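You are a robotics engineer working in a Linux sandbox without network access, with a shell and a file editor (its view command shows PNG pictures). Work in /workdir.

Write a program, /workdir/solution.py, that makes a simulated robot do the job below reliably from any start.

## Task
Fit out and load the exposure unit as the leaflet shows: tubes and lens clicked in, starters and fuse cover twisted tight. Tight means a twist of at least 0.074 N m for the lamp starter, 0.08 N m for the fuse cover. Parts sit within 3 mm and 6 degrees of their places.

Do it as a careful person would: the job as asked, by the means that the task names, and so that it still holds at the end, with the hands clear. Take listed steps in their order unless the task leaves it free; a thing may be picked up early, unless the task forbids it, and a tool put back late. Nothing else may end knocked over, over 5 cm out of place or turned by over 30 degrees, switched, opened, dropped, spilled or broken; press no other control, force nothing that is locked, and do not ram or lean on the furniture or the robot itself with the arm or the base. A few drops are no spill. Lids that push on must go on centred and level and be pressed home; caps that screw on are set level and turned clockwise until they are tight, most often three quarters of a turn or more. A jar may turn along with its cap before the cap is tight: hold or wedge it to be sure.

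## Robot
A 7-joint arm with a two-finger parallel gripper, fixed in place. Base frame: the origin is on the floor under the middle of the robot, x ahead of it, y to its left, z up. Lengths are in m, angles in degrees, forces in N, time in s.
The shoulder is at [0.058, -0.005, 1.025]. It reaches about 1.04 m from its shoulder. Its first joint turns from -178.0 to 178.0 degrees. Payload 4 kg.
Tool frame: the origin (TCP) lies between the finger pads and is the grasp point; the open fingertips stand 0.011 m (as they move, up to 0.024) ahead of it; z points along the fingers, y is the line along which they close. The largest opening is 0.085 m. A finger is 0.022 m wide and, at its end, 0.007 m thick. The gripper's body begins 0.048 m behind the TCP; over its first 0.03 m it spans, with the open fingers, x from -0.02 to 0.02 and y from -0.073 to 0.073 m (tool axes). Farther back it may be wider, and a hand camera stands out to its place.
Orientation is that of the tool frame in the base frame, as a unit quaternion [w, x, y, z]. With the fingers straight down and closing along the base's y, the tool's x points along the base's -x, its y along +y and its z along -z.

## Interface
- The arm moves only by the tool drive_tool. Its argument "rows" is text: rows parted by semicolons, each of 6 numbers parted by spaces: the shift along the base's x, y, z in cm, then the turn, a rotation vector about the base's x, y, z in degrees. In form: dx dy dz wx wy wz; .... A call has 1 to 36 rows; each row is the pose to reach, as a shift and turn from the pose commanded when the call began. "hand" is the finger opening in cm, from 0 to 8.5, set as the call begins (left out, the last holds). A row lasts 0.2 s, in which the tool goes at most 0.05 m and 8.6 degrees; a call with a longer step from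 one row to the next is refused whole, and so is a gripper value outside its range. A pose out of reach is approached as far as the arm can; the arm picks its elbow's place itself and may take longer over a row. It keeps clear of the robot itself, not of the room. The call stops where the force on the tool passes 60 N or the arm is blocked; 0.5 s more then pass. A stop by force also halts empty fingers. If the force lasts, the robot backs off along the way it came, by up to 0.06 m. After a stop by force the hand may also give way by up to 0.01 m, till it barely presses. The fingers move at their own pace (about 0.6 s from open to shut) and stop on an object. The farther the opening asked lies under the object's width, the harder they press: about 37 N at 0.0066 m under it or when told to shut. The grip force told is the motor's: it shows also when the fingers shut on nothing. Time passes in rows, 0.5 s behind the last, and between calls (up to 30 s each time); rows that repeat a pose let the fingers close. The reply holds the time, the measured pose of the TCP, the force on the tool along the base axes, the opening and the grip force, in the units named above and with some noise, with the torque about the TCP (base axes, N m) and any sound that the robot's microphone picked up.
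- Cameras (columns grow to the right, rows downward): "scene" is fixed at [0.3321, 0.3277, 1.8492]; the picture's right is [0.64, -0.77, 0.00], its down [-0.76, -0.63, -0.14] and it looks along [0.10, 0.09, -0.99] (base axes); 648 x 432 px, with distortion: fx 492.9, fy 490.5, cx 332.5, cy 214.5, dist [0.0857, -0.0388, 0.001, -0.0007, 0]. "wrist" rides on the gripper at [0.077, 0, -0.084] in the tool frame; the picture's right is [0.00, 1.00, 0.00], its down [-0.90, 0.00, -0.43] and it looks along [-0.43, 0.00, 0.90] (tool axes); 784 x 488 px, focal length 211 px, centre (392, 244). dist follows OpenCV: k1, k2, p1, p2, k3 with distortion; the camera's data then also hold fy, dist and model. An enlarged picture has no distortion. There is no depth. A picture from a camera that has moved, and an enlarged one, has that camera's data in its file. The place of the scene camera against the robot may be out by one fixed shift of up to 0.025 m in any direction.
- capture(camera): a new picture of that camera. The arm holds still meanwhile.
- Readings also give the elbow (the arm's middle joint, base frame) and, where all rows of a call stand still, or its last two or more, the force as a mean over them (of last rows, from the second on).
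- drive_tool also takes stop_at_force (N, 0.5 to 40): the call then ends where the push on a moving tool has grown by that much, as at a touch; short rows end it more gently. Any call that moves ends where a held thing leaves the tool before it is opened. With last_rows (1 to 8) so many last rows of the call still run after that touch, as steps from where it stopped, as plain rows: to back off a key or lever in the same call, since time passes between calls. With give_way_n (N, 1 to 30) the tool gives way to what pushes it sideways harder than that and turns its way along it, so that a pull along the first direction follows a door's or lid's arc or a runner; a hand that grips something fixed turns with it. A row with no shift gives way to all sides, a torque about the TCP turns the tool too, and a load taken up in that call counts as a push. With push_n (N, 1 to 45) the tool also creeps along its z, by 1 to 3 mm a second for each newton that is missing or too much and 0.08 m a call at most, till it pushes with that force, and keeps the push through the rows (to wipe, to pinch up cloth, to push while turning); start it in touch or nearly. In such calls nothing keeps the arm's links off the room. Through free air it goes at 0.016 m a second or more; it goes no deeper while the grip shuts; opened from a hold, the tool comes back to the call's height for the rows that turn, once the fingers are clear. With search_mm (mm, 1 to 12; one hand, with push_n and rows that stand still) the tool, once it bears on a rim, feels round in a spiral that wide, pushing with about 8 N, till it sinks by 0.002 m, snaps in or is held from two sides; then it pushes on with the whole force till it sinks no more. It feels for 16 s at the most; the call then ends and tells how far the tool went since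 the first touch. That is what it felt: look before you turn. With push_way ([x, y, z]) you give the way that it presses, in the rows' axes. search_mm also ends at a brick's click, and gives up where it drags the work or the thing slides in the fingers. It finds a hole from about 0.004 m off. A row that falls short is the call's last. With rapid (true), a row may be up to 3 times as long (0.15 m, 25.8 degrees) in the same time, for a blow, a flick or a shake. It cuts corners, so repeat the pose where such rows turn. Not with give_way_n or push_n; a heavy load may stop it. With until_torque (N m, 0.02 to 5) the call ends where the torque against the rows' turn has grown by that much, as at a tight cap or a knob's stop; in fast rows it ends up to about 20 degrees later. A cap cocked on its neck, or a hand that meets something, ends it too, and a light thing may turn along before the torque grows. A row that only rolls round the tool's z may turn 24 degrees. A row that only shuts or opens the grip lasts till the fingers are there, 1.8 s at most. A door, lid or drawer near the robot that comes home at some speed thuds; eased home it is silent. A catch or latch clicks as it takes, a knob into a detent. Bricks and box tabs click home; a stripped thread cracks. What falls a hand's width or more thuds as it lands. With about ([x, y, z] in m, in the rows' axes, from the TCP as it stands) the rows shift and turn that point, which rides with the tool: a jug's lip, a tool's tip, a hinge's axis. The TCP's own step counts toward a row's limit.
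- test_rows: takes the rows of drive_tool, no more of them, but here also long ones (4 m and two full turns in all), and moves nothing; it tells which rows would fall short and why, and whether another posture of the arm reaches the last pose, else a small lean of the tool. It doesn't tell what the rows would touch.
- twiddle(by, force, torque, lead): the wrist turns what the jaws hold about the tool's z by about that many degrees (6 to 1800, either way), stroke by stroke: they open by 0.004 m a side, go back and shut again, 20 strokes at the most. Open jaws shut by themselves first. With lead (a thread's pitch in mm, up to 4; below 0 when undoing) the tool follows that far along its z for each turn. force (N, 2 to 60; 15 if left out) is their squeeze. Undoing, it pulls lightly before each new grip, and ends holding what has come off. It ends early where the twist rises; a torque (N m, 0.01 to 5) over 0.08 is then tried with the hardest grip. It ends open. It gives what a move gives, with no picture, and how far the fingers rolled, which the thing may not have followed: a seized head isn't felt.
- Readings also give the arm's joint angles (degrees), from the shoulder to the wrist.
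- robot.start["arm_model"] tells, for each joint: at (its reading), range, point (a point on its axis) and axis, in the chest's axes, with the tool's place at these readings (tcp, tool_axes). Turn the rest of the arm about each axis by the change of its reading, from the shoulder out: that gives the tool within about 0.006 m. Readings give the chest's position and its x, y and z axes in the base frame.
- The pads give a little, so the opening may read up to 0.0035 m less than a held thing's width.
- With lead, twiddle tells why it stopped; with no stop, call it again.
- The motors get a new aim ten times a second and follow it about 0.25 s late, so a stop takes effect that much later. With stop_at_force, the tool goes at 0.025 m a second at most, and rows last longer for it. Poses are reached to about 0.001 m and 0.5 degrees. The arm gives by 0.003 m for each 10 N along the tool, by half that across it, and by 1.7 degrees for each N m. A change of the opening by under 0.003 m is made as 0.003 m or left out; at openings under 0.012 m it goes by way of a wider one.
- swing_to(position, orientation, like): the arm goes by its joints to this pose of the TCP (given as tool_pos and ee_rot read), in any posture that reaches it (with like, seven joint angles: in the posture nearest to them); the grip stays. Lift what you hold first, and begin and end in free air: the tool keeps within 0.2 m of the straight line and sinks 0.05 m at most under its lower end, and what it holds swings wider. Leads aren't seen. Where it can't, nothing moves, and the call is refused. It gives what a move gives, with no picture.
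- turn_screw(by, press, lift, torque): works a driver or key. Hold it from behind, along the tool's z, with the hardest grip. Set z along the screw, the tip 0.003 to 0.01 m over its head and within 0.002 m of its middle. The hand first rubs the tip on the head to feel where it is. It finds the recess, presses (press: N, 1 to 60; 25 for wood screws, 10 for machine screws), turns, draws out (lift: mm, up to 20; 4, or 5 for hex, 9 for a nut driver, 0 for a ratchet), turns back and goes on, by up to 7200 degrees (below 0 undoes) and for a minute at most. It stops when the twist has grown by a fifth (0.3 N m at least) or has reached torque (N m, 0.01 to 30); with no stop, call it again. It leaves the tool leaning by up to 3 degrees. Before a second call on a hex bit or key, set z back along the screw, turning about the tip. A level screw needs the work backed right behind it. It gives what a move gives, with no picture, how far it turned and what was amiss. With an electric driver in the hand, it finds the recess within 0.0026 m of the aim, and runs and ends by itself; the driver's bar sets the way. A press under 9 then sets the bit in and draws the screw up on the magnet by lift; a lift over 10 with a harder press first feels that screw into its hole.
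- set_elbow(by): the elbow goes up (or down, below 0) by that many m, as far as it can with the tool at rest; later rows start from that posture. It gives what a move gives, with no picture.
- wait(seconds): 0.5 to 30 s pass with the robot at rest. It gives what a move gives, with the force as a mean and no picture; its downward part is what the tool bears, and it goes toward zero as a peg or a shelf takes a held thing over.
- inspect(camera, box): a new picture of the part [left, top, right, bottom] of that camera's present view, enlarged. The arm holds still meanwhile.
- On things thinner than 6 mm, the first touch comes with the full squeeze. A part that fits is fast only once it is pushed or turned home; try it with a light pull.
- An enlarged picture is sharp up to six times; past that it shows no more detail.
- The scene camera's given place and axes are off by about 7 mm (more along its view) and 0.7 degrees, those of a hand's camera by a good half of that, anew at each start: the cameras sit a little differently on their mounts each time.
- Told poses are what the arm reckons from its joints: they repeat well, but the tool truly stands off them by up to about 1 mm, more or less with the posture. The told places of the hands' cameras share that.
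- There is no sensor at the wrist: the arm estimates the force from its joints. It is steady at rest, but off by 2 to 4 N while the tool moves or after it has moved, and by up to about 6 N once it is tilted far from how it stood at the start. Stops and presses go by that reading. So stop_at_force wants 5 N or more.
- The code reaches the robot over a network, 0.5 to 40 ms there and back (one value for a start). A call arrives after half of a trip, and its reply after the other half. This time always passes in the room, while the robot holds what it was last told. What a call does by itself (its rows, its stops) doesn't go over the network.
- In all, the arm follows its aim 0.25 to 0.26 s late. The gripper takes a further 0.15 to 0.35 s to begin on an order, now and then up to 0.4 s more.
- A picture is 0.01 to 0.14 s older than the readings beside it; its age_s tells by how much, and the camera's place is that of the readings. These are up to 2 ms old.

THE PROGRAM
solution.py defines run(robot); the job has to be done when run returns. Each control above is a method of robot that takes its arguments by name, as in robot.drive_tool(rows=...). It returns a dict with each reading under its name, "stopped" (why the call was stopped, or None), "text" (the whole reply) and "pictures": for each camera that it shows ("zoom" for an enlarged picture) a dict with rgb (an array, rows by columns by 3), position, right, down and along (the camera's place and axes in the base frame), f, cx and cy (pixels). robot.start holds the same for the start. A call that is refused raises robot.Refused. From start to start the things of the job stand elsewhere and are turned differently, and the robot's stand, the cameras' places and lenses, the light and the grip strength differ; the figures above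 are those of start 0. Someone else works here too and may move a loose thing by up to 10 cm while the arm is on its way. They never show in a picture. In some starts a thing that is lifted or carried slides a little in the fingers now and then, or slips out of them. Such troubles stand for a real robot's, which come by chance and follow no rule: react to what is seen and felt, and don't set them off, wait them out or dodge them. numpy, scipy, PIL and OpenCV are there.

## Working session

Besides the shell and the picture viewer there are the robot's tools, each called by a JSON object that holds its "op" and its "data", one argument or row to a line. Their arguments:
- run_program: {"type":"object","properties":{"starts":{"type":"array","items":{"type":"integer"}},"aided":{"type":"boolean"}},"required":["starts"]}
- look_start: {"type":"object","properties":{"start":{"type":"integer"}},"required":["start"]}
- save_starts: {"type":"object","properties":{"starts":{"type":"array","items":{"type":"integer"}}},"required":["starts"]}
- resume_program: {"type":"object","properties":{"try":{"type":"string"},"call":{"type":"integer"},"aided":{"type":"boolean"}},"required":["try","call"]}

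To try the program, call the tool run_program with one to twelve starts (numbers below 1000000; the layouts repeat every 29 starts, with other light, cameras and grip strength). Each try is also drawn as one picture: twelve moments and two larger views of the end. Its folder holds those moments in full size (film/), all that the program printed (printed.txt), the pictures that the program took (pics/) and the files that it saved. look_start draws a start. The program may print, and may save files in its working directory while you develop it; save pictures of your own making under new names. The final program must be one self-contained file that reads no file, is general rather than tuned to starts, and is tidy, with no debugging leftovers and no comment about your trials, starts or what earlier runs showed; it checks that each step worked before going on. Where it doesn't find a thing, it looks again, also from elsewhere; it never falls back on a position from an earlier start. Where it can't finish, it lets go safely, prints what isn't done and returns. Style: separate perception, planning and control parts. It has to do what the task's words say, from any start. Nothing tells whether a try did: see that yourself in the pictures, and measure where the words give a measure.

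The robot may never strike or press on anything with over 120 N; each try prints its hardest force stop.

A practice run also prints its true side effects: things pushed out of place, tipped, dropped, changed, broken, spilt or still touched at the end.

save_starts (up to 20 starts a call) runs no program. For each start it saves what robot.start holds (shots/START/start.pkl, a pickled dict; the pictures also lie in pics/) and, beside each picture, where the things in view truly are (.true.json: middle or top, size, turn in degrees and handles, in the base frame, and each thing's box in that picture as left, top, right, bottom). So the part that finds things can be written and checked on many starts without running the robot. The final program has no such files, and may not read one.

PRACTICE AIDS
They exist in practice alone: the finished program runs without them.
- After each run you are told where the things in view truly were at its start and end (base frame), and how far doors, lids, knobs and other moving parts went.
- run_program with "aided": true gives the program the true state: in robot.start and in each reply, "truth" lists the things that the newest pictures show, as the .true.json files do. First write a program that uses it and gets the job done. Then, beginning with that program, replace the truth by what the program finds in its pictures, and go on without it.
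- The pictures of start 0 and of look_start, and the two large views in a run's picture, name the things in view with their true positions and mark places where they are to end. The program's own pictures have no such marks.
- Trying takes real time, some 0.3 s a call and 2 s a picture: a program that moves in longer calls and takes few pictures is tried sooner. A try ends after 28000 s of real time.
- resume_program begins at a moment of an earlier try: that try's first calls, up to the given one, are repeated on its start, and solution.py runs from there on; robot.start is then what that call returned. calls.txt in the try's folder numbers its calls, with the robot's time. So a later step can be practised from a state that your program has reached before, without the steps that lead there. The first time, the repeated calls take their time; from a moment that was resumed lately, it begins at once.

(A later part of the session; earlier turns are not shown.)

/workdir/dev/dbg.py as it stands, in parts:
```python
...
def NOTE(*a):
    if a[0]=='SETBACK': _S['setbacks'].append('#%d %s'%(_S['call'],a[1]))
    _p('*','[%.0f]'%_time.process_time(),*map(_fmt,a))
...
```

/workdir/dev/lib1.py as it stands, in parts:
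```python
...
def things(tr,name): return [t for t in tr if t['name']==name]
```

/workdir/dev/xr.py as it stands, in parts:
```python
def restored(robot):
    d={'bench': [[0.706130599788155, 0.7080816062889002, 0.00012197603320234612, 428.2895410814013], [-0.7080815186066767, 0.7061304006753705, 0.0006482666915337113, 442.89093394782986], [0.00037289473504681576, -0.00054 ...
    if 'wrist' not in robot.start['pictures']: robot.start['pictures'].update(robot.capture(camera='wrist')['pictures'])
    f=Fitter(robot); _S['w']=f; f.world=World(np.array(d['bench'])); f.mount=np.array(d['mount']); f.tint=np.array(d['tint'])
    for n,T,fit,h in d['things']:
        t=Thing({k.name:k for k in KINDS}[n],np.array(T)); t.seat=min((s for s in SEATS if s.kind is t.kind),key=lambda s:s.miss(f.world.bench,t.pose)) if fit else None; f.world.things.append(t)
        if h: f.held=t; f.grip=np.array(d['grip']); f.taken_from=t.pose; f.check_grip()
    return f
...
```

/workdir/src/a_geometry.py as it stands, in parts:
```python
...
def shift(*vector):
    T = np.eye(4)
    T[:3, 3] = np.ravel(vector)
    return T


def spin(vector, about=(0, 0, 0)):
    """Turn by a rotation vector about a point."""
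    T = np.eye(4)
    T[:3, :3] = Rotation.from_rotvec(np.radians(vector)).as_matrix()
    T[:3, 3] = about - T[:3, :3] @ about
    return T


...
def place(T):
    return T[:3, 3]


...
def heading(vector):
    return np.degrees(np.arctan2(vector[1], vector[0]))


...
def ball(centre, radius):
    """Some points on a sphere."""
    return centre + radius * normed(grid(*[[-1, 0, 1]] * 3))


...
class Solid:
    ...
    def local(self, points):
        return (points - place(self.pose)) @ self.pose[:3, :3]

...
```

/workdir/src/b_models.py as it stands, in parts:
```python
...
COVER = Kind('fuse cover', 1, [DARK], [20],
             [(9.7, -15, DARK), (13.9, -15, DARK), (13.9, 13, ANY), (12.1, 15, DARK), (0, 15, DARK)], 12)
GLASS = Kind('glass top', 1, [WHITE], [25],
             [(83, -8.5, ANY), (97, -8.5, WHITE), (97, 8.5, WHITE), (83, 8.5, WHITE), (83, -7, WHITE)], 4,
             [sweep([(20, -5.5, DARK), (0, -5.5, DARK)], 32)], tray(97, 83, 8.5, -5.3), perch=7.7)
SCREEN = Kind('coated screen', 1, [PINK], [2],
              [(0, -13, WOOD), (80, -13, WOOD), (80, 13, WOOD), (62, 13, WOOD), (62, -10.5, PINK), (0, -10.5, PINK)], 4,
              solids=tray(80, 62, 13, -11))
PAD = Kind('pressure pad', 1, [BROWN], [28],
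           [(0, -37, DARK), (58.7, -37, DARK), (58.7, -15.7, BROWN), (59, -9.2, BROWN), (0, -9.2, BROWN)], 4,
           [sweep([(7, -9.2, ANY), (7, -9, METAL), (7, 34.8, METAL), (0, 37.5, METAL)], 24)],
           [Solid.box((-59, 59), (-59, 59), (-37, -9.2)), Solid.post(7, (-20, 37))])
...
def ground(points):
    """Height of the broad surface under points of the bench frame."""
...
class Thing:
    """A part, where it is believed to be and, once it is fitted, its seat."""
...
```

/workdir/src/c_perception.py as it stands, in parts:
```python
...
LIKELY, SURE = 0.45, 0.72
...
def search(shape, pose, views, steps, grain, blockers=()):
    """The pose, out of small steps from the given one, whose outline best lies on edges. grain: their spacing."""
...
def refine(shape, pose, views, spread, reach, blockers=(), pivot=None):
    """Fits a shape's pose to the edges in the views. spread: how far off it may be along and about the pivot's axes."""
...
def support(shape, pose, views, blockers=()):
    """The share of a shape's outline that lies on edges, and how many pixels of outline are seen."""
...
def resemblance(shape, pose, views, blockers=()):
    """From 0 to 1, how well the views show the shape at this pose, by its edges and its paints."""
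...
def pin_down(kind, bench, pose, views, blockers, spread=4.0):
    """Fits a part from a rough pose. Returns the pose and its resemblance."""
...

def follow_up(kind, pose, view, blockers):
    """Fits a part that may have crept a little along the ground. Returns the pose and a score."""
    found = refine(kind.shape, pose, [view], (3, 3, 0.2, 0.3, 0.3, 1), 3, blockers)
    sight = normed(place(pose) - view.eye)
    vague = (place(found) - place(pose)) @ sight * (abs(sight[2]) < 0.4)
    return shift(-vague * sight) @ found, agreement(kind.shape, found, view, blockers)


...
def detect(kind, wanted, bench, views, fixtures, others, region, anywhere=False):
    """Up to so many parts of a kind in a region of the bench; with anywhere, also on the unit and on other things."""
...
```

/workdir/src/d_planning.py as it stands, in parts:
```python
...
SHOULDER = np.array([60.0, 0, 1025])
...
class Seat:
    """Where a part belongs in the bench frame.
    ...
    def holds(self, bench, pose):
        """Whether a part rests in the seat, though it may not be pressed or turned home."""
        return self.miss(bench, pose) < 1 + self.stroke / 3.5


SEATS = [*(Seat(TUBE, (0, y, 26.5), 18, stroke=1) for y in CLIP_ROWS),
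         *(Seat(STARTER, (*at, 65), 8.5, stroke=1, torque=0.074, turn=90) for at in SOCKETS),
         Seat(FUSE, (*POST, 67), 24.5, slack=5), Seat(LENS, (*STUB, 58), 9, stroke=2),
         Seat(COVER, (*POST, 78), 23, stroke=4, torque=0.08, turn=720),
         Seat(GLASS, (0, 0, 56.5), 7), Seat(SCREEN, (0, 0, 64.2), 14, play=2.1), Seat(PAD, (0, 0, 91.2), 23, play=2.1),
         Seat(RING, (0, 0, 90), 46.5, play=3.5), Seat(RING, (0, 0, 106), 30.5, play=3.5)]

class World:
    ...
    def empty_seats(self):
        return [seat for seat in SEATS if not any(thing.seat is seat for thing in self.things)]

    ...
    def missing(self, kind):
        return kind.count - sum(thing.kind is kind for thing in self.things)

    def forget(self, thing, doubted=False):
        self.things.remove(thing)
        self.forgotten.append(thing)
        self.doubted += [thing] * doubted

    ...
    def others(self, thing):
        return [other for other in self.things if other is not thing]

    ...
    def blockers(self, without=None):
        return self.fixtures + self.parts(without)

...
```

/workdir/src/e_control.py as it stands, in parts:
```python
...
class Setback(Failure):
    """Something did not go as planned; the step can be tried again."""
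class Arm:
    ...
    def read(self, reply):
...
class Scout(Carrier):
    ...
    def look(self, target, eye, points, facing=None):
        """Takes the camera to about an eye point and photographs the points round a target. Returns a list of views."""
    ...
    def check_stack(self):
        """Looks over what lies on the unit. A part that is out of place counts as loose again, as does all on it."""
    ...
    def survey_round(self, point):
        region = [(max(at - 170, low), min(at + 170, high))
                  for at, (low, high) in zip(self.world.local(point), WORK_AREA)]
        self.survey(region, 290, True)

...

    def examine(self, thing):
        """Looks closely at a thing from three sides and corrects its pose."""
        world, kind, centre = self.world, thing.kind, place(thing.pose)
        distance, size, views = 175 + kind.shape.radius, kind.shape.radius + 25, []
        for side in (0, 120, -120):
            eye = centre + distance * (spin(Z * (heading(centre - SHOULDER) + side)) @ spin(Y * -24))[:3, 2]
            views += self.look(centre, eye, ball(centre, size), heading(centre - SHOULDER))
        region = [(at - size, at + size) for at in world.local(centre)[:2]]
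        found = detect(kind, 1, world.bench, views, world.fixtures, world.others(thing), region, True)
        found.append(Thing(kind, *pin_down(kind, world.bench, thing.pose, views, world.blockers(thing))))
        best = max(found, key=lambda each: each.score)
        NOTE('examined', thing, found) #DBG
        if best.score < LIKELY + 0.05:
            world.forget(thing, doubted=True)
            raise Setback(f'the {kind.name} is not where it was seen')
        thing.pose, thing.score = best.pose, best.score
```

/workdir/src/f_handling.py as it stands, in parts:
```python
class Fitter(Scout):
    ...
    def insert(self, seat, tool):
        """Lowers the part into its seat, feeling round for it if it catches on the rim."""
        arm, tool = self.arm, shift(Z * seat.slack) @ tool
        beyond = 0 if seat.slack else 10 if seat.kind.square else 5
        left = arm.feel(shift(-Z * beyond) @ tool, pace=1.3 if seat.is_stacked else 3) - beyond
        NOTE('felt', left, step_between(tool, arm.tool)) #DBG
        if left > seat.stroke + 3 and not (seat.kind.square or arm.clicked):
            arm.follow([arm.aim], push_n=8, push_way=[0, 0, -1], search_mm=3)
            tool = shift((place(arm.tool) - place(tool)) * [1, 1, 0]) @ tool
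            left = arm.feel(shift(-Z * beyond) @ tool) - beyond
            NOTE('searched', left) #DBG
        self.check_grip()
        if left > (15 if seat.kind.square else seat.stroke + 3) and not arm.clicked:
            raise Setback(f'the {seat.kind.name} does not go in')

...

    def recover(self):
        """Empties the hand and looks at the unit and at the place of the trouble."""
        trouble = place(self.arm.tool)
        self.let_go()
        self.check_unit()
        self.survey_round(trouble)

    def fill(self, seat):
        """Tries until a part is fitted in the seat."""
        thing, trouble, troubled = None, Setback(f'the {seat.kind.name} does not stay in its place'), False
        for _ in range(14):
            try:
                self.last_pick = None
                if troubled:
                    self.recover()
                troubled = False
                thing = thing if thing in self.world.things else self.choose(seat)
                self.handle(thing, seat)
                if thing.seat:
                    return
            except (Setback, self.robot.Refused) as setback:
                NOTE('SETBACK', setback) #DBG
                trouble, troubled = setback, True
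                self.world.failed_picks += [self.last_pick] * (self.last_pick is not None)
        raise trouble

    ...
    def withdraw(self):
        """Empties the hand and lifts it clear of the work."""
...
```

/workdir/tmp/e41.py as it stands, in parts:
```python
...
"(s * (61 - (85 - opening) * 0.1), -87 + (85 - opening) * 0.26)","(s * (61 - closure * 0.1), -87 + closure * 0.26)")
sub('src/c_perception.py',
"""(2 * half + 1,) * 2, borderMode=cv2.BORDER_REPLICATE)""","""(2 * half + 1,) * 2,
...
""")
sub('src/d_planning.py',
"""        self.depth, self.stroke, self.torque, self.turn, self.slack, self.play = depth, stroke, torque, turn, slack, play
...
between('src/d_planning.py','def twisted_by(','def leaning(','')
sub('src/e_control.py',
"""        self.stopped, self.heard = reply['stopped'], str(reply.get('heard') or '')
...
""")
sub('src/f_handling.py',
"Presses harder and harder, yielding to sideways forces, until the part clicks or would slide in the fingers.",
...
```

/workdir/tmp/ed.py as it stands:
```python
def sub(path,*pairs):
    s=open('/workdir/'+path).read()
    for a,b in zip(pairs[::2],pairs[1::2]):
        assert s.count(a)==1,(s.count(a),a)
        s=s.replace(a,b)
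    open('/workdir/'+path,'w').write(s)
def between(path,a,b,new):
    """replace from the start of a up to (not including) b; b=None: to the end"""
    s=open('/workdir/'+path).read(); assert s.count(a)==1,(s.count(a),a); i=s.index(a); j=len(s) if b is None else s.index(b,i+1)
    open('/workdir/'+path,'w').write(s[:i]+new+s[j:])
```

```bash
cd /workdir/tmp; cat > e42.py <<'E'
from ed import *
sub('src/c_perception.py',
'''def follow_up(kind, pose, view, blockers):
    """Fits a part that may have crept a little along the ground. Returns the pose and a score."""
    found = refine(kind.shape, pose, [view], (3, 3, 0.2, 0.3, 0.3, 1), 3, blockers)
''','''def presence(thing, views, blockers):
    """How well a thing shows in close views, each of which may be a little off."""
    shape, scores = thing.kind.shape, [0.0]
    for view in views:
        pose = refine(shape, thing.pose, [view], (0.3, 0.3, 0.3, 0.3, 0.3, 1), 1.5, blockers)
        scores.append(resemblance(shape, pose, [view], blockers))
    return max(thing.score, np.mean(sorted(scores)[-2:]))


def follow_up(kind, pose, view, blockers):
    """Fits a part that may have crept a little along the ground. Returns the pose and a score."""
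    found = max((refine(kind.shape, pose @ spin(Z * a), [view], (3, 3, 0.2, 0.3, 0.3, 1), 3, blockers)
                 for a in ((0, -10, 10) if kind is COVER else (0,))),
                key=lambda each: support(kind.shape, each, [view], blockers)[0])
''')
between('src/e_control.py','    def examine(self, thing):',None,'''    def close_views(self, kind, centre):
        """Pictures from three sides of a place where such a part may be."""
        distance, outward, views = 175 + kind.shape.radius, heading(centre - SHOULDER), []
        for side in (0, 120, -120):
            eye = centre + distance * (spin(Z * (outward + side)) @ spin(Y * -24))[:3, 2]
            views += self.look(centre, eye, ball(centre, kind.shape.radius + 25), outward)
        return views

    def examine(self, thing):
        """Looks closely at a thing and corrects its pose."""
        world, kind, centre = self.world, thing.kind, place(thing.pose)
        views, size = self.close_views(kind, centre), kind.shape.radius + 25
        region = [(at - size, at + size) for at in world.local(centre)[:2]]
        found = detect(kind, 1, world.bench, views, world.fixtures, world.others(thing), region, True)
        found.append(Thing(kind, *pin_down(kind, world.bench, thing.pose, views, world.blockers(thing))))
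        best = max(found, key=lambda each: each.score)
        NOTE('examined', thing, found, presence(best, views, world.blockers(thing))) #DBG
        if presence(best, views, world.blockers(thing)) < LIKELY + 0.05:
            world.forget(thing, doubted=True)
            raise Setback(f'the {kind.name} is not where it was seen')
        thing.pose, thing.score = best.pose, best.score

    def look_into(self, seat):
        """Looks whether a part that went astray has come to rest in its seat."""
        world, kind, pose = self.world, seat.kind, shift(Z * seat.stroke / 2) @ self.world.bench @ seat.pose
        views = self.close_views(kind, place(pose))
        thing = Thing(kind, *pin_down(kind, world.bench, pose, views, world.blockers()))
        NOTE('looked into', thing, presence(thing, views, world.blockers()), seat.holds(world.bench, thing.pose)) #DBG
        if seat.holds(world.bench, thing.pose) and presence(thing, views, world.blockers()) > LIKELY + 0.05:
            world.things.append(thing)


''')
sub('src/f_handling.py',
'''    def recover(self):
        """Empties the hand and looks at the unit and at the place of the trouble."""
''','''    def recover(self, seat):
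        """Empties the hand and looks at the unit, at the place of the trouble and, if a part is lost, into the seat."""
''',
'''        self.survey_round(trouble)
''','''        self.survey_round(trouble)
        if self.world.missing(seat.kind):
            self.look_into(seat)
''',
"self.recover()","self.recover(seat)")
E
tail -22 ../src/e_control.py; python e42.py; tail -5 ../src/e_control.py; head -5 ../src/f_handling.py
```

```text
        for point in [place(thing.pose) for thing in world.forgotten if thing.kind is kind][-1:]:
            self.survey_round(point)
        for height, anywhere in SURVEYS:
            if not world.loose(kind):
                self.survey(WORK_AREA, height, anywhere)

    def examine(self, thing):
        """Looks closely at a thing from three sides and corrects its pose."""
        world, kind, centre = self.world, thing.kind, place(thing.pose)
        distance, size, views = 175 + kind.shape.radius, kind.shape.radius + 25, []
        for side in (0, 120, -120):
            eye = centre + distance * (spin(Z * (heading(centre - SHOULDER) + side)) @ spin(Y * -24))[:3, 2]
            views += self.look(centre, eye, ball(centre, size), heading(centre - SHOULDER))
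        region = [(at - size, at + size) for at in world.local(centre)[:2]]
        found = detect(kind, 1, world.bench, views, world.fixtures, world.others(thing), region, True)
        found.append(Thing(kind, *pin_down(kind, world.bench, thing.pose, views, world.blockers(thing))))
        best = max(found, key=lambda each: each.score)
        NOTE('examined', thing, found) #DBG
        if best.score < LIKELY + 0.05:
            world.forget(thing, doubted=True)
            raise Setback(f'the {kind.name} is not where it was seen')
        thing.pose, thing.score = best.pose, best.score
        NOTE('looked into', thing, presence(thing, views, world.blockers()), seat.holds(world.bench, thing.pose)) #DBG
        if seat.holds(world.bench, thing.pose) and presence(thing, views, world.blockers()) > LIKELY + 0.05:
            world.things.append(thing)




class Fitter(Scout):
    """Picks up the parts and fits them."""
```

```bash
cd /workdir; W=200 dev/L 028_start116 512 625 | cut -c1-190 | grep -v " pic " | head -120
```

```text
* unit checked [0.53 -0.31 0.07] 0.82 1
* SEAT glass top 11
#513 t917 [-191.7 -133. 196.7] F [0.9 -1.3 -2.1] T [0.16, 0.19, 0.09] w85.3 g0 [66 33 -2 86 5 34 -4]
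#515 t919 [-124.2 -35.4 208.] F [0.7 -1.1 -0.3] T [0.09, 0.23, 0.05] w85.3 g0 [54 55 -6 36 -2 79 10]
#517 t922 [-314. -108. 205.] F [1.2 -1.4 -0.9] T [-0.06, 0.26, 0.16] w85.3 g0 [80 51 2 45 8 69 -13]
* examined <top [-255.3 10.3 16.2] ax 0.0/0.1 s0.82 > <top [-254.7 10.9 16.2] ax 0.0/0.1 s0.92 > <top [-254.7 10.9 16.2] ax 0.0/0.1 s0.93 >
* move glass top cost 2.4 tilt 7->7 goal [-0. -0. 56.] seat grip [2.7 -90. 25.3] q7 69->92
#519 t928 [-245.5 -78.9 85.3] F [0.8 -0.8 -0.7] T [0.06, 0.29, 0.11] w38.0 g0 [62 68 -18 32 9 79 64]
* stand-off [0.35 -1.12 0.23 0.09 -0.24 -0.09] 0.85
#521 t929 [-246.5 -80.3 76.9] F [-0.4 -1.8 -0.4] T [0.15, 0.04, 0.0] w38.0 g0 [62 68 -18 33 9 77 64]
#522 t932 [-250.8 -80.6 40.8] F [0.2 -1.9 -1.7] T [0.01, 0.22, 0.02] w38.0 g0 [62 70 -18 35 9 73 64]
#523 t934 [-250.8 -80.4 40.9] F [0.4 -1.7 -0.9] T [0.02, 0.21, 0.12] w13.9 g28 [62 70 -18 35 9 73 64]
#524 t938 [3.3 -90.8 127.5] F [0.2 -1.6 -4.2] T [-0.18, 0.38, -0.01] w14.5 g29 [37 54 -20 54 9 73 82]
* in hand [-0.53 -0.79 5.23 3.34 -0.17 0.33] 0.79 <top [0.1 -1.7 97.] ax 3.6/0.1 s1.00 >
* seat [0. 0. 0.]
#526 t939 [3.2 -91.7 101.8] F [1.2 -0.8 -4.5] T [-0.23, 0.59, 0.0] w14.5 g29 [36 54 -21 61 9 64 82]
* in hand [-0.23 -0.18 0.77 0.49 -0.02 0.15] 0.79 <top [-0.1 -1.3 75.] ax 1.2/0.1 s1.00 >
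* seat [0. 0. 0.]
* SETBACK the glass top has slid in the fingers
#528 t942 [3.2 -91.4 132.] F [1.6 -0.7 -5.1] T [-0.22, 0.52, 0.03] w14.5 g29 [36 52 -21 59 9 68 82]
#529 t947 [-250.9 -80.9 70.4] F [0.6 -0.6 -4.2] T [-0.08, 0.46, 0.06] w14.5 g29 [62 64 -18 42 11 68 62]
#530 t950 [-250.9 -80.8 41.6] F [1.3 -1.8 -3.7] T [0.01, 0.45, -0.01] w14.5 g28 [62 66 -18 45 12 64 62] stopped in row 14: FORCE; the commanded pose now lies on the row's line, as far along 
#531 t951 [-250.7 -81.1 41.6] F [1.3 -2.3 -4.] T [0.11, 0.55, -0.01] w14.5 g29 [62 66 -18 45 12 64 62] stopped in row 3: FORCE; the commanded pose now lies on the row's line, as far along as
#532 t953 [-250.4 -80.7 40.6] F [1. -0.9 -0.2] T [0.07, 0.29, 0.08] w23.5 g0 [62 66 -18 45 12 64 62]
#533 t955 [-244.5 -84. 84.8] F [0.4 -2.6 -2.4] T [0.32, 0.17, 0.03] w23.5 g0 [61 62 -18 44 11 68 62]
#534 t958 [69.6 -106.1 237.3] F [0.6 -1.8 0.3] T [0.06, 0.19, 0.05] w85.3 g0 [43 40 -9 61 16 73 59]
#536 t960 [164.7 -78.3 216.1] F [0. -2.2 -1.1] T [0.23, 0.12, -0.08] w85.3 g0 [15 38 -23 76 0 45 82]
* unit checked [-0.62 -0.07 -0.06] 0.80 1
#538 t965 [72.2 -256.4 200.1] F [2.9 -0.1 -0.9] T [-0.14, 0.51, -0.07] w85.3 g0 [54 21 7 100 7 51 -7]
#540 t967 [-40.3 -255.8 199.8] F [2.1 -0.6 -1.8] T [-0.09, 0.32, -0.01] w85.3 g0 [67 24 6 95 10 56 -23]
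#542 t969 [-40.6 -115.8 199.6] F [0.8 -2.3 -0.9] T [0.06, 0.1, -0.01] w85.3 g0 [61 41 5 64 7 68 -15]
#544 t971 [72. -115.5 200.6] F [0.1 -0.6 0.4] T [-0.07, 0.1, 0.05] w85.3 g0 [50 39 4 69 7 64 -4]
* survey 
 <top [-253.4 10.1 16.8] ax 0.1/0.0 s0.93 >
 <screen [335.3 32.3 13.] ax 0.0/0.1 s0.85 >
 <pad [487.7 -154.4 37.] ax 0.0/24.3 s0.82 >
 <weight [-358.9 -180.8 8.] ax [0. -0. 1.] s0.78 >
 <weight [-259.2 -139.7 8.] ax [0. -0. 1.] s0.65 >
#546 t974 [-189.3 -132.7 197.1] F [0. -1.6 -2.8] T [0.09, 0.02, -0.07] w85.3 g0 [65 33 -5 86 8 34 -7]
#548 t976 [-122.1 -34.5 208.7] F [1. -2.6 -1.6] T [0.26, 0.2, -0.07] w85.3 g0 [54 55 -9 36 0 79 10]
#550 t979 [-324.7 -121.3 208.9] F [1.2 -3.2 -1.2] T [0.32, 0.19, -0.1] w85.3 g0 [74 54 -7 38 3 76 -10]
* examined <top [-253.4 10.1 16.8] ax 0.1/0.0 s0.93 > <top [-254.3 11.5 16.2] ax 0.0/-0.1 s0.87 > <top [-254.3 11.5 16.2] ax 0.0/-0.1 s0.88 >
* move glass top cost 2.5 tilt 7->7 goal [-0. -0. 56.] seat grip [2.7 -90. 25.3] q7 -110->-87
#552 t986 [-245.5 -78.4 84.6] F [0.1 -1.5 -0.9] T [0.15, 0.04, 0.02] w37.7 g0 [69 66 10 34 -16 78 -108]
#553 t987 [-245.6 -78.2 86.6] F [0.1 -1.9 -1.8] T [0.16, 0.11, -0.08] w37.7 g0 [69 66 10 34 -16 78 -108]
* stand-off [0.55 0.37 0.23 0.02 -0.09 -0.02] 0.92
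#555 t988 [-246.6 -77.7 79.5] F [0.5 -1. -2.1] T [0.12, 0.21, 0.05] w37.7 g0 [69 66 9 34 -16 77 -108]
#556 t991 [-252.1 -78.1 42.4] F [1. -1.2 -0.7] T [0.01, 0.32, 0.06] w37.7 g0 [69 69 9 36 -17 73 -107]
#557 t993 [-252.1 -77.9 42.3] F [-0.1 -1.5 -0.6] T [-0.03, 0.12, 0.1] w13.9 g29 [69 69 9 34 -16 74 -108]
#558 t995 [-245. -78.4 126.7] F [1. -1.2 -1.] T [-0.04, 0.27, -0.07] w0.0 g24 [68 65 9 28 -16 84 -109] stopped in row 7: the held thing left the tool; the commanded pose is now the measured 
* SETBACK the part has slipped out of the fingers
#559 t996 [-245.1 -78.4 126.6] F [0.9 -1.2 -0.8] T [-0.03, 0.25, -0.07] w9.9 g0 [68 65 9 28 -16 84 -109]
#560 t997 [-238.3 -78.7 171.3] F [-0.3 -1. -1.6] T [0.14, 0.15, -0.16] w9.9 g0 [68 64 9 22 -16 91 -110]
#561 t1001 [-64.9 -79.3 217.] F [0.3 -0.3 -1.7] T [-0.26, 0.07, -0.05] w85.3 g0 [72 36 18 77 5 45 -85]
#563 t1003 [30.9 -107.7 238.2] F [0.7 -0.8 0.2] T [-0.06, 0.17, 0.11] w85.3 g0 [44 39 4 63 -13 71 -60]
* unit checked [0.47 0.13 0.08] 0.81 1
#565 t1008 [-176.4 -255.1 201.] F [0.8 -0.8 0.] T [0.0, 0.19, 0.09] w85.3 g0 [75 32 -5 83 16 64 -41]
#567 t1010 [-289.3 -254.8 200.4] F [0.2 -2.3 -0.6] T [0.18, 0.16, 0.05] w85.3 g0 [85 41 -5 65 16 74 -48]
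#569 t1012 [-313.7 -103.1 200.8] F [0.7 -0.8 -0.3] T [-0.05, 0.23, -0.05] w85.3 g0 [71 56 -11 35 6 77 -32]
#571 t1014 [-176.4 -103.2 200.8] F [0.1 -1.2 -0.5] T [0.02, 0.11, 0.01] w85.3 g0 [69 51 -4 45 15 80 -29]
* survey 
 <screen [335.1 31.4 13.] ax 0.0/-0.0 s0.85 >
 <pad [487.3 -155.5 37.] ax 0.0/24.2 s0.82 >
 <weight [-359.8 -178.6 8.] ax [0. -0. 1.] s0.95 >
 <weight [-259.8 -140.9 8.] ax [0. -0. 1.] s0.91 >
 <top [-255.1 7.8 23.] ax 6.0/0.2 s0.57 >
#573 t1020 [-190.4 -135. 204.5] F [-0.7 -1. -1.8] T [0.09, 0.07, -0.01] w85.3 g0 [60 33 -14 86 17 36 -13]
#575 t1022 [-123.8 -37.7 215.6] F [-0.1 -0.8 -0.9] T [-0.02, 0.1, -0.07] w85.3 g0 [52 55 -15 36 6 80 7]
#577 t1025 [-313.8 -110.4 212.] F [0.1 -1.1 -1.] T [0.05, 0.1, 0.04] w85.3 g0 [78 52 -7 44 16 71 -17]
* examined <top [-255.1 7.8 23.] ax 6.0/0.2 s0.57 > <top [-255.2 6.1 16.2] ax 0.0/0.1 s0.93 > <top [-255.2 6.1 16.2] ax 0.0/0.1 s0.94 >
* move glass top cost 2.7 tilt 15->15 goal [0. 0. 56.] seat grip [90. -5.4 26.1] q7 -22->3
#579 t1030 [-165.1 -11.6 84.8] F [0.5 -2. -1.] T [0.16, 0.21, 0.17] w37.7 g0 [63 61 -4 47 11 58 -24]
* stand-off [-0.56 0.63 0.07 -0.06 0.01 -0.06] 0.95
#581 t1031 [-165.9 -9.1 77.9] F [0.3 -0.8 -1.2] T [-0.11, 0.16, 0.01] w37.7 g0 [63 62 -4 47 11 57 -24]
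#582 t1034 [-165.9 0.4 42.5] F [0.7 -1.6 -0.3] T [0.03, 0.2, 0.22] w37.7 g0 [63 66 -4 45 11 55 -24]
#583 t1035 [-165.8 0.4 42.7] F [0.7 -1.7 -0.4] T [0.26, 0.07, 0.26] w13.9 g29 [63 66 -4 45 11 55 -24]
#584 t1037 [-159.8 0.4 127.] F [0.3 -1.4 -2.] T [-0.04, 0.17, -0.04] w0.0 g23 [62 61 -4 39 10 65 -22] stopped in row 7: the held thing left the tool; the commanded pose is now the measured o
* SETBACK the part has slipped out of the fingers
#585 t1038 [-159.8 0.4 127.] F [-0.1 -1.6 -1.4] T [-0.01, 0.16, -0.06] w9.9 g0 [62 61 -4 39 10 65 -22]
#586 t1040 [-159.9 -11.9 169.6] F [0.5 -1.3 -1.2] T [0.06, 0.19, 0.14] w9.9 g0 [62 57 -5 40 10 69 -22]
#587 t1043 [16.4 -137. 215.7] F [-1.1 -1. -1.] T [-0.11, -0.08, -0.02] w85.3 g0 [61 33 4 81 22 55 -24]
#589 t1046 [84.2 -136.9 215.7] F [-0.2 -1.8 0.3] T [0.02, 0.19, 0.03] w85.3 g0 [20 34 -19 81 -12 53 17]
* unit checked [-0.08 -0.14 -0.07] 0.83 1
#591 t1049 [-91.3 -175.8 201.1] F [-0.2 -1. -0.4] T [-0.01, 0.09, 0.02] w85.3 g0 [64 36 -3 75 14 65 -27]
#593 t1051 [-204.1 -176.4 201.] F [0.4 -0.5 -1.9] T [-0.01, 0.11, 0.02] w85.3 g0 [75 43 -3 62 14 73 -36]
#595 t1053 [-228.7 -60.1 201.1] F [1.3 -1.7 -1.2] T [0.13, 0.28, 0.05] w85.3 g0 [63 57 -10 34 4 78 -24]
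#597 t1055 [-116. -59.6 201.] F [0.6 -0.5 -0.3] T [0.0, 0.29, 0.02] w85.3 g0 [52 50 -11 48 2 72 -15]
* survey 
 <screen [335. 31.9 13.] ax 0.0/0.1 s0.85 >
 <pad [487.4 -154.8 37.] ax 0.0/24.3 s0.82 >
 <weight [-359.7 -178.9 8.] ax [0. -0. 1.] s0.95 >
 <weight [-260. -140.2 8.] ax [0. -0. 1.] s0.95 >
 <top [-241. 12.9 13.] ax 2.8/0.8 s0.84 >
#599 t1058 [-179.7 -131.2 194.1] F [-0.7 -1.8 -1.1] T [0.08, 0.02, 0.02] w85.3 g0 [60 33 -11 87 14 34 -11]
#601 t1060 [-110.6 -34.8 205.6] F [-0.5 -1.8 -1.] T [0.11, 0.18, -0.1] w85.3 g0 [52 55 -13 38 4 78 8]
#603 t1063 [-277.5 -105.6 213.6] F [0.5 -0.6 -0.6] T [-0.11, 0.17, 0.0] w85.3 g0 [84 60 2 28 22 89 -16]
* examined <top [-241. 12.9 13.] ax 2.8/0.8 s0.84 > <top [-241.4 12.6 12.4] ax 2.7/0.7 s0.95 > <top [-241.4 12.6 12.4] ax 2.8/0.7 s0.95 >
* move glass top cost 2.5 tilt 5->7 goal [-0. -0. 56.] seat grip [2.7 -90. 25.3] q7 69->92
#605 t1070 [-234.2 -77.4 82.4] F [0.5 -0.7 -0.7] T [0.09, 0.2, 0.05] w37.7 g0 [62 69 -20 30 14 81 64]
* stand-off [0.26 -1.31 0.37 0.26 -0.35 0.03] 0.83
#607 t1070 [-234.6 -78.5 74.9] F [-0.7 -1.4 -0.4] T [0.19, -0.11, 0.01] w37.7 g0 [62 68 -20 32 15 79 63]
#608 t1073 [-237.3 -78.2 37.6] F [-0.1 -0.8 0.9] T [0.0, 0.1, 0.04] w37.7 g0 [62 71 -20 34 15 74 63]
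#609 t1075 [-237.2 -78.3 37.4] F [0.1 -0.4 1.] T [0.06, 0.17, 0.05] w13.9 g29 [62 71 -20 34 15 74 63]
#610 t1079 [2.8 -90.6 126.9] F [1.1 -1.5 -4.6] T [-0.16, 0.45, 0.09] w13.9 g28 [36 55 -24 54 12 73 80]
* in hand [-0.32 -0.54 3.61 2.31 0.02 0.21] 0.81 <top [-0.1 -1.1 98.3] ax 2.4/-0.1 s1.00 >
* seat [0. 0. 0.]
#612 t1080 [3.6 -91.5 102.] F [0. -1.4 -5.3] T [-0.13, 0.41, 0.03] w14.5 g29 [35 55 -24 60 13 65 80]
* in hand [-0.29 -0.02 -0.01 -0.01 0.02 0.21] 0.79 <top [0.5 -1.1 76.8] ax 0.2/-0.1 s1.00 >
* seat [0. 0. 0.]
#614 t1082 [3.1 -90.6 92.4] F [0.5 -1. -4.3] T [-0.22, 0.53, -0.01] w14.5 g29 [35 55 -24 61 13 64 80]
#615 t1086 [3.1 -90.6 80.6] F [0.2 -1.4 -0.6] T [-0.18, 0.22, 0.06] w13.9 g28 [35 56 -24 62 13 62 80] stopped in row 14: FORCE; the commanded pose now lies on the row's line, as far along as
#616 t1087 [3.5 -90.6 80.6] F [-1. -1.2 -0.7] T [-0.19, 0.0, -0.04] w13.9 g29 [35 56 -24 62 13 62 80] stopped in row 4: FORCE; the commanded pose now lies on the row's line, as far along as 
* felt -0.73 [0.16 -0.24 -0.73 0.12 -0.17 -0.09]
#617 t1089 [3.1 -90.2 79.7] F [0.5 -1. -0.3] T [-0.08, 0.3, -0.05] w23.5 g0 [35 56 -24 62 13 62 80]
#618 t1090 [9.2 -92.7 124.3] F [0.6 -0.3 -3.3] T [-0.02, 0.23, -0.06] w23.5 g0 [35 53 -24 60 13 67 81]
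* confirm <top [0.7 -0.4 56.4] ax 0.1/-0.2 s0.88 > 0.29
#620 t1094 [69. -106. 236.1] F [0. -0.5 -0.5] T [-0.17, 0.11, 0.0] w85.3 g0 [41 40 -13 62 19 72 57]
#622 t1096 [164.2 -78.4 215.6] F [-0.6 -2.6 -0.9] T [0.26, 0.08, 0.0] w85.3 g0 [13 39 -27 76 4 45 79]
* unit checked [-0.25 0. -0.01] 0.81 1
* stack <top [0.3 0.3 56.4] ax 0.1/-0.3 s0.94 > 0.20
```

```bash
cd /workdir; python - <<'E'
s=open('src/e_control.py').read().rstrip('\n')+'\n'; open('src/e_control.py','w').write(s)
E
head -4 src/f_handling.py | cat -A | head; grep -B3 -h "left the tool" runs/02[0148]_*/log.txt | grep -E "left the tool| w[0-9.]+ g[23]" | cut -c1-60,100-200 | head -40; grep -c "has slid" runs/02[0148]_*/log.txt | grep -v ":0"; grep -h "has slid\|askew" runs/02[0148]_*/log.txt; cat dev/mkres.py
```

```text
$
$
class Fitter(Scout):$
    """Picks up the parts and fits them."""$
      #521 t910 [-253.7  -78.7   39.6] F [ 0.4 -0.9  3.4] T -15  68  15  58  55]
      #522 t911 [-254.1  -79.1  123.6] F [ 1.2 -0.8  0.6] T 16  64  14  68  56] stopped in row 6: the held thing left the tool; the commanded pose is now the mea
      #685 t1193 [355.9  36.6  39.7] F [-1.1  0.5  2.5] T [-4  52 -14  67 -66]
      #686 t1195 [356.1  37.  111.4] F [-0.4 -0.4 -1.8] T [-5  48 -13  76 -67] stopped in row 4: the held thing left the tool; the commanded pose is now the meas
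      #610 t987 [ 478.  -165.5   65.8] F [ 2.2 -1.1  1. ] T  8  54  -7  68   5]
      #611 t992 [ 69.3 -23.  172.7] F [ 0.9 -1.   0.8] T [0.76 -10  68 -65] stopped in row 24: the held thing left the tool; the commanded pose is now the measur
      #557 t993 [-252.1  -77.9   42.3] F [-0.1 -1.5 -0.6] T     9   34  -16   74 -108]
      #558 t995 [-245.   -78.4  126.7] F [ 1.  -1.2 -1. ] T 5    9   28  -16   84 -109] stopped in row 7: the held thing left the tool; the commanded pose is now
      #583 t1035 [-165.8    0.4   42.7] F [ 0.7 -1.7 -0.4] T -4  45  11  55 -24]
      #584 t1037 [-159.8    0.4  127. ] F [ 0.3 -1.4 -2. ] T  -4  39  10  65 -22] stopped in row 7: the held thing left the tool; the commanded pose is now the m
runs/020_start7/log.txt:2
runs/020_start8/log.txt:1
runs/024_start15/log.txt:1
runs/024_start22/log.txt:1
runs/028_start116/log.txt:1
runs/028_start119/log.txt:1
runs/028_start129/log.txt:1
* [37] SETBACK the lamp starter has slid in the fingers
* [47] SETBACK the lamp starter has slid in the fingers
* [38] SETBACK the lamp starter has slid in the fingers
* [53] SETBACK the lamp tube sits askew in the fingers
* [31] SETBACK the lamp starter has slid in the fingers
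* [25] SETBACK the lamp starter has slid in the fingers
* [62] SETBACK the glass top has slid in the fingers
* [42] SETBACK the pilot lens has slid in the fingers
* [46] SETBACK the lamp starter has slid in the fingers
"""mkres.py run call body.py -> dev/xr.py : restores the state of the last picture before the call"""
import sys,pickle,numpy as np
S=pickle.load(open('/workdir/runs/%s/shots.pkl'%sys.argv[1],'rb')); c=int(sys.argv[2])
e=[e for e in S if e['call']<=c][-1]
L=lambda a:None if a is None else np.array(a).tolist()
d=dict(bench=L(e['bench']),mount=L(e['mount']),tint=L(e['tint']),grip=L(e['grip']),things=[(n,L(T),bool(f),bool(h)) for n,T,f,h in e['things']])
open('/workdir/dev/xr.py','w').write('''
def restored(robot):
    d=%r
    if 'wrist' not in robot.start['pictures']: robot.start['pictures'].update(robot.capture(camera='wrist')['pictures'])
    f=Fitter(robot); _S['w']=f; f.world=World(np.array(d['bench'])); f.mount=np.array(d['mount']); f.tint=np.array(d['tint'])
    for n,T,fit,h in d['things']:
        t=Thing({k.name:k for k in KINDS}[n],np.array(T)); t.seat=min((s for s in SEATS if s.kind is t.kind),key=lambda s:s.miss(f.world.bench,t.pose)) if fit else None; f.world.things.append(t)
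        if h: f.held=t; f.grip=np.array(d['grip']); f.taken_from=t.pose; f.check_grip()
    return f
'''%d+open(sys.argv[3]).read())
```

```bash
cd /workdir; python - <<'E'
import re,glob
for kind in ('glass top','coated screen'):
  for f in sorted(glob.glob('runs/02[0148]_*/log.txt')):
    L=open(f).read().split('\n')
    for i,l in enumerate(L):
        if 'move '+kind in l:
            m=re.search(r'tilt (\S+).*grip (\[.*?\])',l); out=''
            for j in range(i+1,min(i+14,len(L))):
                g=re.search(r'\[(.*?)\] F.* w(1[2-9]\.\d) g([23]\d)',L[j])
                if g and not out: out='z %s w%s g%s'%(g.group(1).split()[2],g.group(2),g.group(3))
                if 'left the tool' in L[j]: out+=' SLIP'; break
                if 'in hand' in L[j]: out+=' '+re.search(r'in hand (\[.*?\])',L[j]).group(1)+' '+re.search(r' w[\d.]+',L[j-2]).group(0); break
            print(f.split('/')[1],kind[:6],m.group(1),re.sub(' +',' ',m.group(2)),re.sub(' +',' ',out))
E
```

```text
020_start1 glass  0->0 [ -0. -90. 24.] z 40.1 w14.1 g38 [ 0.15 -0.31 2.73 1.75 0.67 -0.03] w14.1
020_start14 glass  0->0 [ -0. -90. 24.] z 39.8 w13.9 g37 [ 0.1 -0.16 1.39 0.88 -0. -0.07] w13.9
020_start19 glass  0->0 [ -0. -90. 24.] z 39.4 w14.1 g29 [ 0.23 -0.29 2.64 1.68 0.54 -0.1 ] w14.1
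020_start4 glass  0->0 [ -0. -90. 24.] z 39.6 w13.9 g33 SLIP
020_start4 glass  0->0 [ -0. -90. 24.] z 39.6 w13.9 g32 [-0.05 -0.15 1.76 1.12 0.16 0.1 ] w13.9
020_start6 glass  0->0 [ -0. -90. 24.] z 39.7 w14.0 g34 [ 0.42 -0.21 1.68 1.07 0.14 -0.25] w14.0
020_start7 glass  0->0 [ -0. -90. 24.] z 39.4 w14.0 g36 [-0.12 -0.09 1.17 0.74 -0.26 0.04] w14.0
020_start8 glass  0->0 [ -0. -90. 24.] z 40.2 w13.9 g33 [ 0.08 -0.34 2.46 1.58 0.01 -0.01] w13.9
021_start13 glass  0->0 [ -0. -90. 24.]  [-0.03 -0.21 1.2 0.76 -0.3 -0.05] w14.0
021_start16 glass  0->0 [ -0. -90. 24.] z 39.9 w14.0 g37 [ 0.12 -0.21 1.24 0.79 0.15 -0.08] w14.0
021_start17 glass  0->0 [ -0. -90. 24.] z 39.1 w13.9 g33 [ 0.32 -0.12 1.98 1.27 0.47 -0.13] w13.9
021_start2 glass  0->0 [ -0. -90. 24.] z 39.3 w14.0 g33 [ 0.51 -0.17 1.6 1.01 0.02 -0.34] w14.0
021_start21 glass  0->0 [ -0. -90. 24.] z 39.7 w14.1 g30 [ 0.37 -0.27 3.17 2.02 0.33 -0.18] w14.1
021_start23 glass  0->0 [ -0. -90. 24.] z 39.5 w13.9 g36 [ 0.34 -0.15 1.41 0.89 0.25 -0.23] w13.9
021_start25 glass  0->0 [ -0. -90. 24.] z 39.8 w14.1 g38 [ 0.58 -0.13 1.04 0.66 0.32 -0.3 ] w14.1
021_start27 glass  0->0 [ -0. -90. 24.] z 39.5 w14.0 g34 [ 0.46 -0.23 1.99 1.27 0.22 -0.24] w14.0
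021_start28 glass  0->0 [ -0. -90. 24.] z 39.6 w13.9 g32 [-0.1 -0.21 2.71 1.73 -0.64 -0.04] w13.9
021_start3 glass  0->0 [ -0. -90. 24.]  [ 0.44 -0.17 1.86 1.18 0.29 -0.23] w14.0
024_start10 glass  0->0 [ 0. 90. 24.] z 39.7 w13.9 g37 [ 0.19 0.27 2.65 -1.7 0.04 0.09] w13.9
024_start13 glass  0->0 [ -0. -90. 24.]  [ 0.16 -0.19 0.87 0.57 0.44 -0.04] w14.0
024_start17 glass  0->0 [ -0. -90. 24.] z 39.8 w13.9 g33 [ 0.3 -0.14 2.39 1.53 0.45 -0.1 ] w13.9
024_start18 glass  0->0 [ -0. -90. 24.] z 40.1 w13.9 g38 [ 0.27 -0.34 3.56 2.28 0.11 -0.11] w13.9
024_start20 glass  0->0 [ -0. -90. 24.] z 40.3 w14.0 g33 [-0.01 -0.25 3.1 1.98 -0.25 -0. ] w14.0
024_start22 glass  0->0 [ -0. -90. 24.] z 40.2 w14.1 g39 [ 0.28 -0.37 3.83 2.45 0.56 -0.05] w14.1
024_start24 glass  0->0 [ -0. -90. 24.] z 40. w14.0 g37 [-0.43 -0.23 1.87 1.2 0.14 0.31] w14.0
024_start26 glass  0->0 [ 0. 90. 24.]  [ 0.22 -0.19 -0.26 -1.38 -0.4 0.07] w14.1
024_start9 glass  0->0 [ 0. 90. 24.] z 40.1 w14.0 g39 [ 0.52 0.01 1.85 -1.18 0.2 0.27] w14.0
028_start116 glass  7->7 [ 2.7 -90. 25.3] z 40.9 w13.9 g28 [-0.53 -0.79 5.23 3.34 -0.17 0.33] w14.5
028_start116 glass  7->7 [ 2.7 -90. 25.3] z 42.3 w13.9 g29 SLIP
028_start116 glass  15->15 [90. -5.4 26.1] z 42.7 w13.9 g29 SLIP
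028_start116 glass  5->7 [ 2.7 -90. 25.3] z 37.4 w13.9 g29 [-0.32 -0.54 3.61 2.31 0.02 0.21] w13.9
028_start117 glass  0->0 [ -0. -90. 24.]  [ 0.03 -0.15 0.99 0.64 0.36 0.04] w14.1
028_start118 glass  0->0 [ -0. -90. 24.]  [-0.26 -0. 0.49 0.31 -0.24 0.13] w14.1
028_start119 glass  0->0 [ -0. -90. 24.] z 39.3 w14.1 g37 [-0.22 -0.09 1.17 0.74 -0.53 0.08] w14.1
028_start121 glass  0->0 [ -0. -90. 24.] z 41. w14.0 g37 [-0.22 -0.16 2.08 1.32 0.37 0.18] w14.0
028_start122 glass  0->0 [ -0. -90. 24.] z 125.6 w14.1 g39 [-0. -0.2 1.8 1.16 0.01 0.03] w14.1
028_start128 glass  0->0 [ -0. -90. 24.] z 39.6 w14.0 g34 [ 0.18 0.22 2.38 -1.52 -0.21 0.15] w14.0
028_start131 glass  0->0 [ -0. -90. 24.] z 39.5 w14.1 g33 [-0.08 -0.3 2.62 1.67 -0.02 0.05] w14.1
028_start133 glass  0->0 [ -0. -90. 24.]  [ 1.95 -0.27 6.86 -1.73 -0.29 0.26] w14.0
020_start1 coated 16->16 [-5.3 71. 29. ] z 41.6 w17.9 g38 [ 0.54 0.13 -0.24 -0.21 0.05 -0.39] w17.9
020_start14 coated 0->0 [ 0. 71. 26.9] z 39.7 w18.0 g37 [-0.32 -0.1 0.56 -0.53 0.49 0.36] w18.0
020_start19 coated 0->0 [ 0. 71. 26.9] z 39.3 w17.9 g29 [-0.37 0.04 0.51 -0.41 0.36 -0.21] w17.9
020_start4 coated 0->0 [ 0. 71. 26.9] z 38.7 w18.2 g32 [ 0.32 -0.13 3.17 -0.53 -0.03 0.18] w18.2
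020_start6 coated 8->8 [ 2.7 71. 28.2] z 40.7 w17.8 g33 [-0.52 -0.6 0.75 0.24 -0.31 -0.05] w17.8
020_start7 coated 0->0 [-0. 71. 26.9] z 39.1 w18.0 g35 [-0.45 -0.08 0.17 -0.13 0.26 -0.3 ] w18.0
020_start8 coated 0->0 [ 0. 71. 26.9] z 39.7 w18.0 g33 SLIP
020_start8 coated 0->0 [ 0. 71. 26.9] z 40.1 w18.0 g33 [ 0.22 -0.11 -0.15 0.12 0.29 0.02] w18.0
021_start13 coated 31->30 [-10. 71. 29.1]  [ 0.22 -0.17 0.51 0.38 0.2 -0.11] w17.9
021_start16 coated 0->0 [ 0. 71. 26.9] z 39.4 w18.1 g36 [ 0.38 0.12 0.27 -0.21 0.26 0.28] w18.1
021_start17 coated 0->0 [ 0. 71. 26.9] z 39.1 w18.0 g33 [-0.3 -0.05 -0.47 0.38 -0.21 -0.07] w18.0
021_start2 coated 16->15 [-5.3 71. 29. ] z 41.7 w18.0 g34 [ 0.22 0.21 -0.84 -0.69 0.14 -0.07] w18.0
021_start21 coated 0->0 [ 0. 71. 26.9] z 39.9 w18.1 g30 [ 0.56 0.16 -0.81 -0.65 0.27 -0.27] w18.1
021_start23 coated 0->0 [ 0. 71. 26.9] z 39.7 w18.0 g36 [-0. -0.34 0.09 -0.36 -0.26 0.12] w18.0
021_start25 coated 0->0 [ 0. 71. 26.9] z 40.8 w17.9 g38 [-0.63 0.2 5.04 -0.92 -0.06 -0.07] w17.9
021_start27 coated 0->0 [ 0. 71. 26.9] z 39.5 w18.1 g33 [-0.7 -0.58 -0.02 0.04 0.1 0.16] w18.1
021_start28 coated 0->0 [-0. 71. 26.9] z 39.1 w18.0 g32 [-0.03 -0.01 0.04 -0.03 -0.01 0.05] w18.0
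021_start3 coated 0->0 [ 0. 71. 26.9]  [-0.01 0.14 0.16 -0.13 0.08 -0.01] w17.9
024_start10 coated 0->0 [ 0. 71. 26.9] z 40. w18.0 g36 [ 0.35 -0.2 -0.61 0.47 0.47 0.16] w18.0
024_start13 coated 30->30 [-10. 71. 29.1]  [ 0.34 -0.08 0.27 0.19 0.17 -0.19] w17.9
024_start17 coated 0->0 [ 0. 71. 26.9] z 39.2 w18.0 g33 [ 0.01 -0.18 0.85 1.38 -0.07 0.04] w18.0
024_start18 coated 7->7 [ 2.7 71. 28.2] z 41.5 w18.0 g38 [-0.07 0.16 0.34 -0.25 -0.05 -0.14] w18.0
024_start20 coated 0->0 [ 0. 71. 26.9] z 39.9 w17.9 g33 [-0.02 0.07 0.45 -0.36 0.12 0.1 ] w17.9
024_start22 coated 0->0 [ 0. 71. 26.9] z 41. w17.9 g39 [ 1.03 -0.51 8.37 3.43 0.12 0.04] w17.9
024_start24 coated 0->0 [ 0. 71. 26.9] z 39.7 w17.8 g37 [ 0.02 -0.09 -0.14 -0.1 0.04 0.01] w17.8
024_start26 coated 0->0 [ 0. 71. 26.9]  [-0.33 -0.11 -0.17 0.16 -0.43 -0.13] w18.0
024_start9 coated 0->0 [ 0. 71. 26.9] z 39.5 w18.1 g39 [ 0.38 -0.12 7.57 -2.03 -0.12 0.29] w18.1
028_start116 coated 15->15 [-5.3 71. 29. ] z 42.7 w18.0 g29 [-0.31 -0.21 0.33 0.28 -0.14 0.29] w18.0
028_start117 coated 15->16 [-5.3 71. 29. ]  [ 0.18 0.18 -0.7 -0.6 0.36 0.02] w18.1
028_start118 coated 15->15 [-5.3 71. 29. ]  [ 0.06 0.14 0.05 0.01 -0.03 -0.05] w18.0
028_start119 coated 0->0 [ 0. 71. 26.9] z 39.5 w18.0 g38 [-0.11 -0.06 -0.08 0.06 -0.38 -0.08] w18.0
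028_start121 coated 7->7 [ 2.7 71. 28.2] z 39.9 w18.0 g37 [ 0.24 0.19 0.54 -0.43 0.16 0.09] w18.0
028_start122 coated 8->7 [ 2.7 71. 28.2] z 41.3 w17.9 g39 [-0.17 0.1 0.46 -0.35 -0.03 -0.09] w17.9
028_start128 coated 30->31 [10. 71. 29.1] z 42. w17.8 g34 [ 0.49 0.03 -0.1 0.14 0.49 0.24] w17.8
028_start131 coated 8->7 [ 2.7 71. 28.2] z 40.9 w17.9 g33 [-0.25 0.13 0.38 -0.32 0.15 -0.1 ] w17.9
028_start133 coated 0->0 [ 0. 71. 26.9]  [-0.2 0.01 -0.14 0.11 -0.08 -0.14] w18.0
```

```bash
cd /workdir/tmp; cat > e43.py <<'E'
from ed import *
sub('src/d_planning.py',
"""         Seat(GLASS, (0, 0, 56.5), 7), Seat(SCREEN, (0, 0, 64.2), 14, play=2.1), Seat(PAD, (0, 0, 91.2), 23, play=2.1),
""","""         Seat(GLASS, (0, 0, 56.5), 7, slack=4), Seat(SCREEN, (0, 0, 64.2), 14, play=2.1),
         Seat(PAD, (0, 0, 91.2), 23, play=2.1),
""")
sub('src/f_handling.py',
"beyond = 0 if seat.slack else 10 if seat.kind.square else 5","beyond = 10 + seat.slack if seat.kind.square else 0 if seat.slack else 5")
E
python e43.py; cat > b1.py <<'E'
def experiment(robot):
    f=restored(robot)
    def probe(seat,tag):
        w=f.world; gone=[t for t in w.things if t.seat is seat]; w.things=[t for t in w.things if t not in gone]; keep=list(w.things)
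        NOTE('PROBE',tag,seat.kind.name); f.look_into(seat); w.things=keep+gone
    for k in (3,7,9,10): probe(SEATS[k],'full')
    for seat in f.world.empty_seats():
        probe(seat,'empty'); f.check_stack(); f.fill(seat); probe(seat,'full')
    f.check_stack(); f.withdraw()
E
cd ..; python dev/mkres.py 028_start116 512 tmp/b1.py && python dev/build.py dev/xr.py; sed -n 505,516p runs/028_start116/calls.txt | cut -c1-100
```

```text
505 903.3 s drive_tool
506 904.1 s drive_tool
507 905.6 s drive_tool
508 905.7 s inspect
509 909.7 s drive_tool
510 909.7 s inspect
511 912.3 s drive_tool
512 912.3 s inspect
513 917.0 s drive_tool
514 917.1 s inspect
515 919.4 s drive_tool
516 919.4 s inspect
```

{"op": "resume_program", "data": {
  "try": "028_start116",
  "call": 512,
  "aided": true
}}

```text
start 116: the program ran to its end; ended at 1246 s after 220 calls; force stops 0; side effects: none; picture: runs/029_start116/film.png
truly, at the start (base frame, m): ring weight middle [0.252, 0.635, 0.76], turned 35.0 degrees; ring weight middle [0.154, 0.679, 0.76], turned -150.0 degrees; cartridge fuse middle [0.251, 0.527, 0.759], turned 53.0 degrees; glass top middle [0.363, 0.738, 0.768], turned -45.0 degrees; coated screen middle [0.793, 0.333, 0.765], turned -45.0 degrees; pressure pad middle [0.767, 0.093, 0.789], turned 159.0 degrees; lamp tube middle [0.411, 0.475, 0.764], turned -45.0 degrees; lamp tube middle [0.531, 0.355, 0.764], turned -45.0 degrees; lamp tube middle [0.378, 0.442, 0.764], turned -45.0 degrees; lamp tube middle [0.448, 0.287, 0.748], turned -49.0 degrees; lamp starter middle [0.615, 0.278, 0.762], turned 21.0 degrees; lamp starter middle [0.744, 0.236, 0.763], turned -11.0 degrees; lamp starter middle [0.69, 0.275, 0.763], turned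 11.0 degrees; lamp starter middle [0.605, 0.144, 0.757], turned -136.0 degrees; fuse cover middle [0.224, 0.572, 0.767], turned 50.0 degrees; pilot lens middle [0.317, 0.603, 0.762], turned 173.0 degrees
truly, at the end (base frame, m): ring weight middle [0.535, 0.549, 0.858], turned -89.0 degrees; ring weight middle [0.535, 0.548, 0.842], turned 153.0 degrees; glass top middle [0.536, 0.549, 0.808], turned -45.0 degrees; coated screen middle [0.535, 0.549, 0.816], turned -45.0 degrees; pressure pad middle [0.535, 0.549, 0.843], turned -135.0 degrees; lamp starter middle [0.715, 0.474, 0.817], turned 167.0 degrees; lamp starter middle [0.68, 0.51, 0.817], turned -121.0 degrees; lamp starter middle [0.645, 0.474, 0.817], turned -129.0 degrees; lamp starter middle [0.68, 0.439, 0.817], turned 115.0 degrees; fuse cover middle [0.595, 0.418, 0.83], turned 105.0 degrees; pilot lens middle [0.612, 0.365, 0.81], turned -155.0 degrees; lamp case middle [0.57, 0.513, 0.788], turned -45.0 degrees; lamp board middle [0.538, 0.482, 0.753], turned -45.0 degrees; exposure leaflet middle [0.739, 0.683, 0.873], turned -45.0 degrees
fitted 16 calls 220 pics 89 cpu 16 |
```

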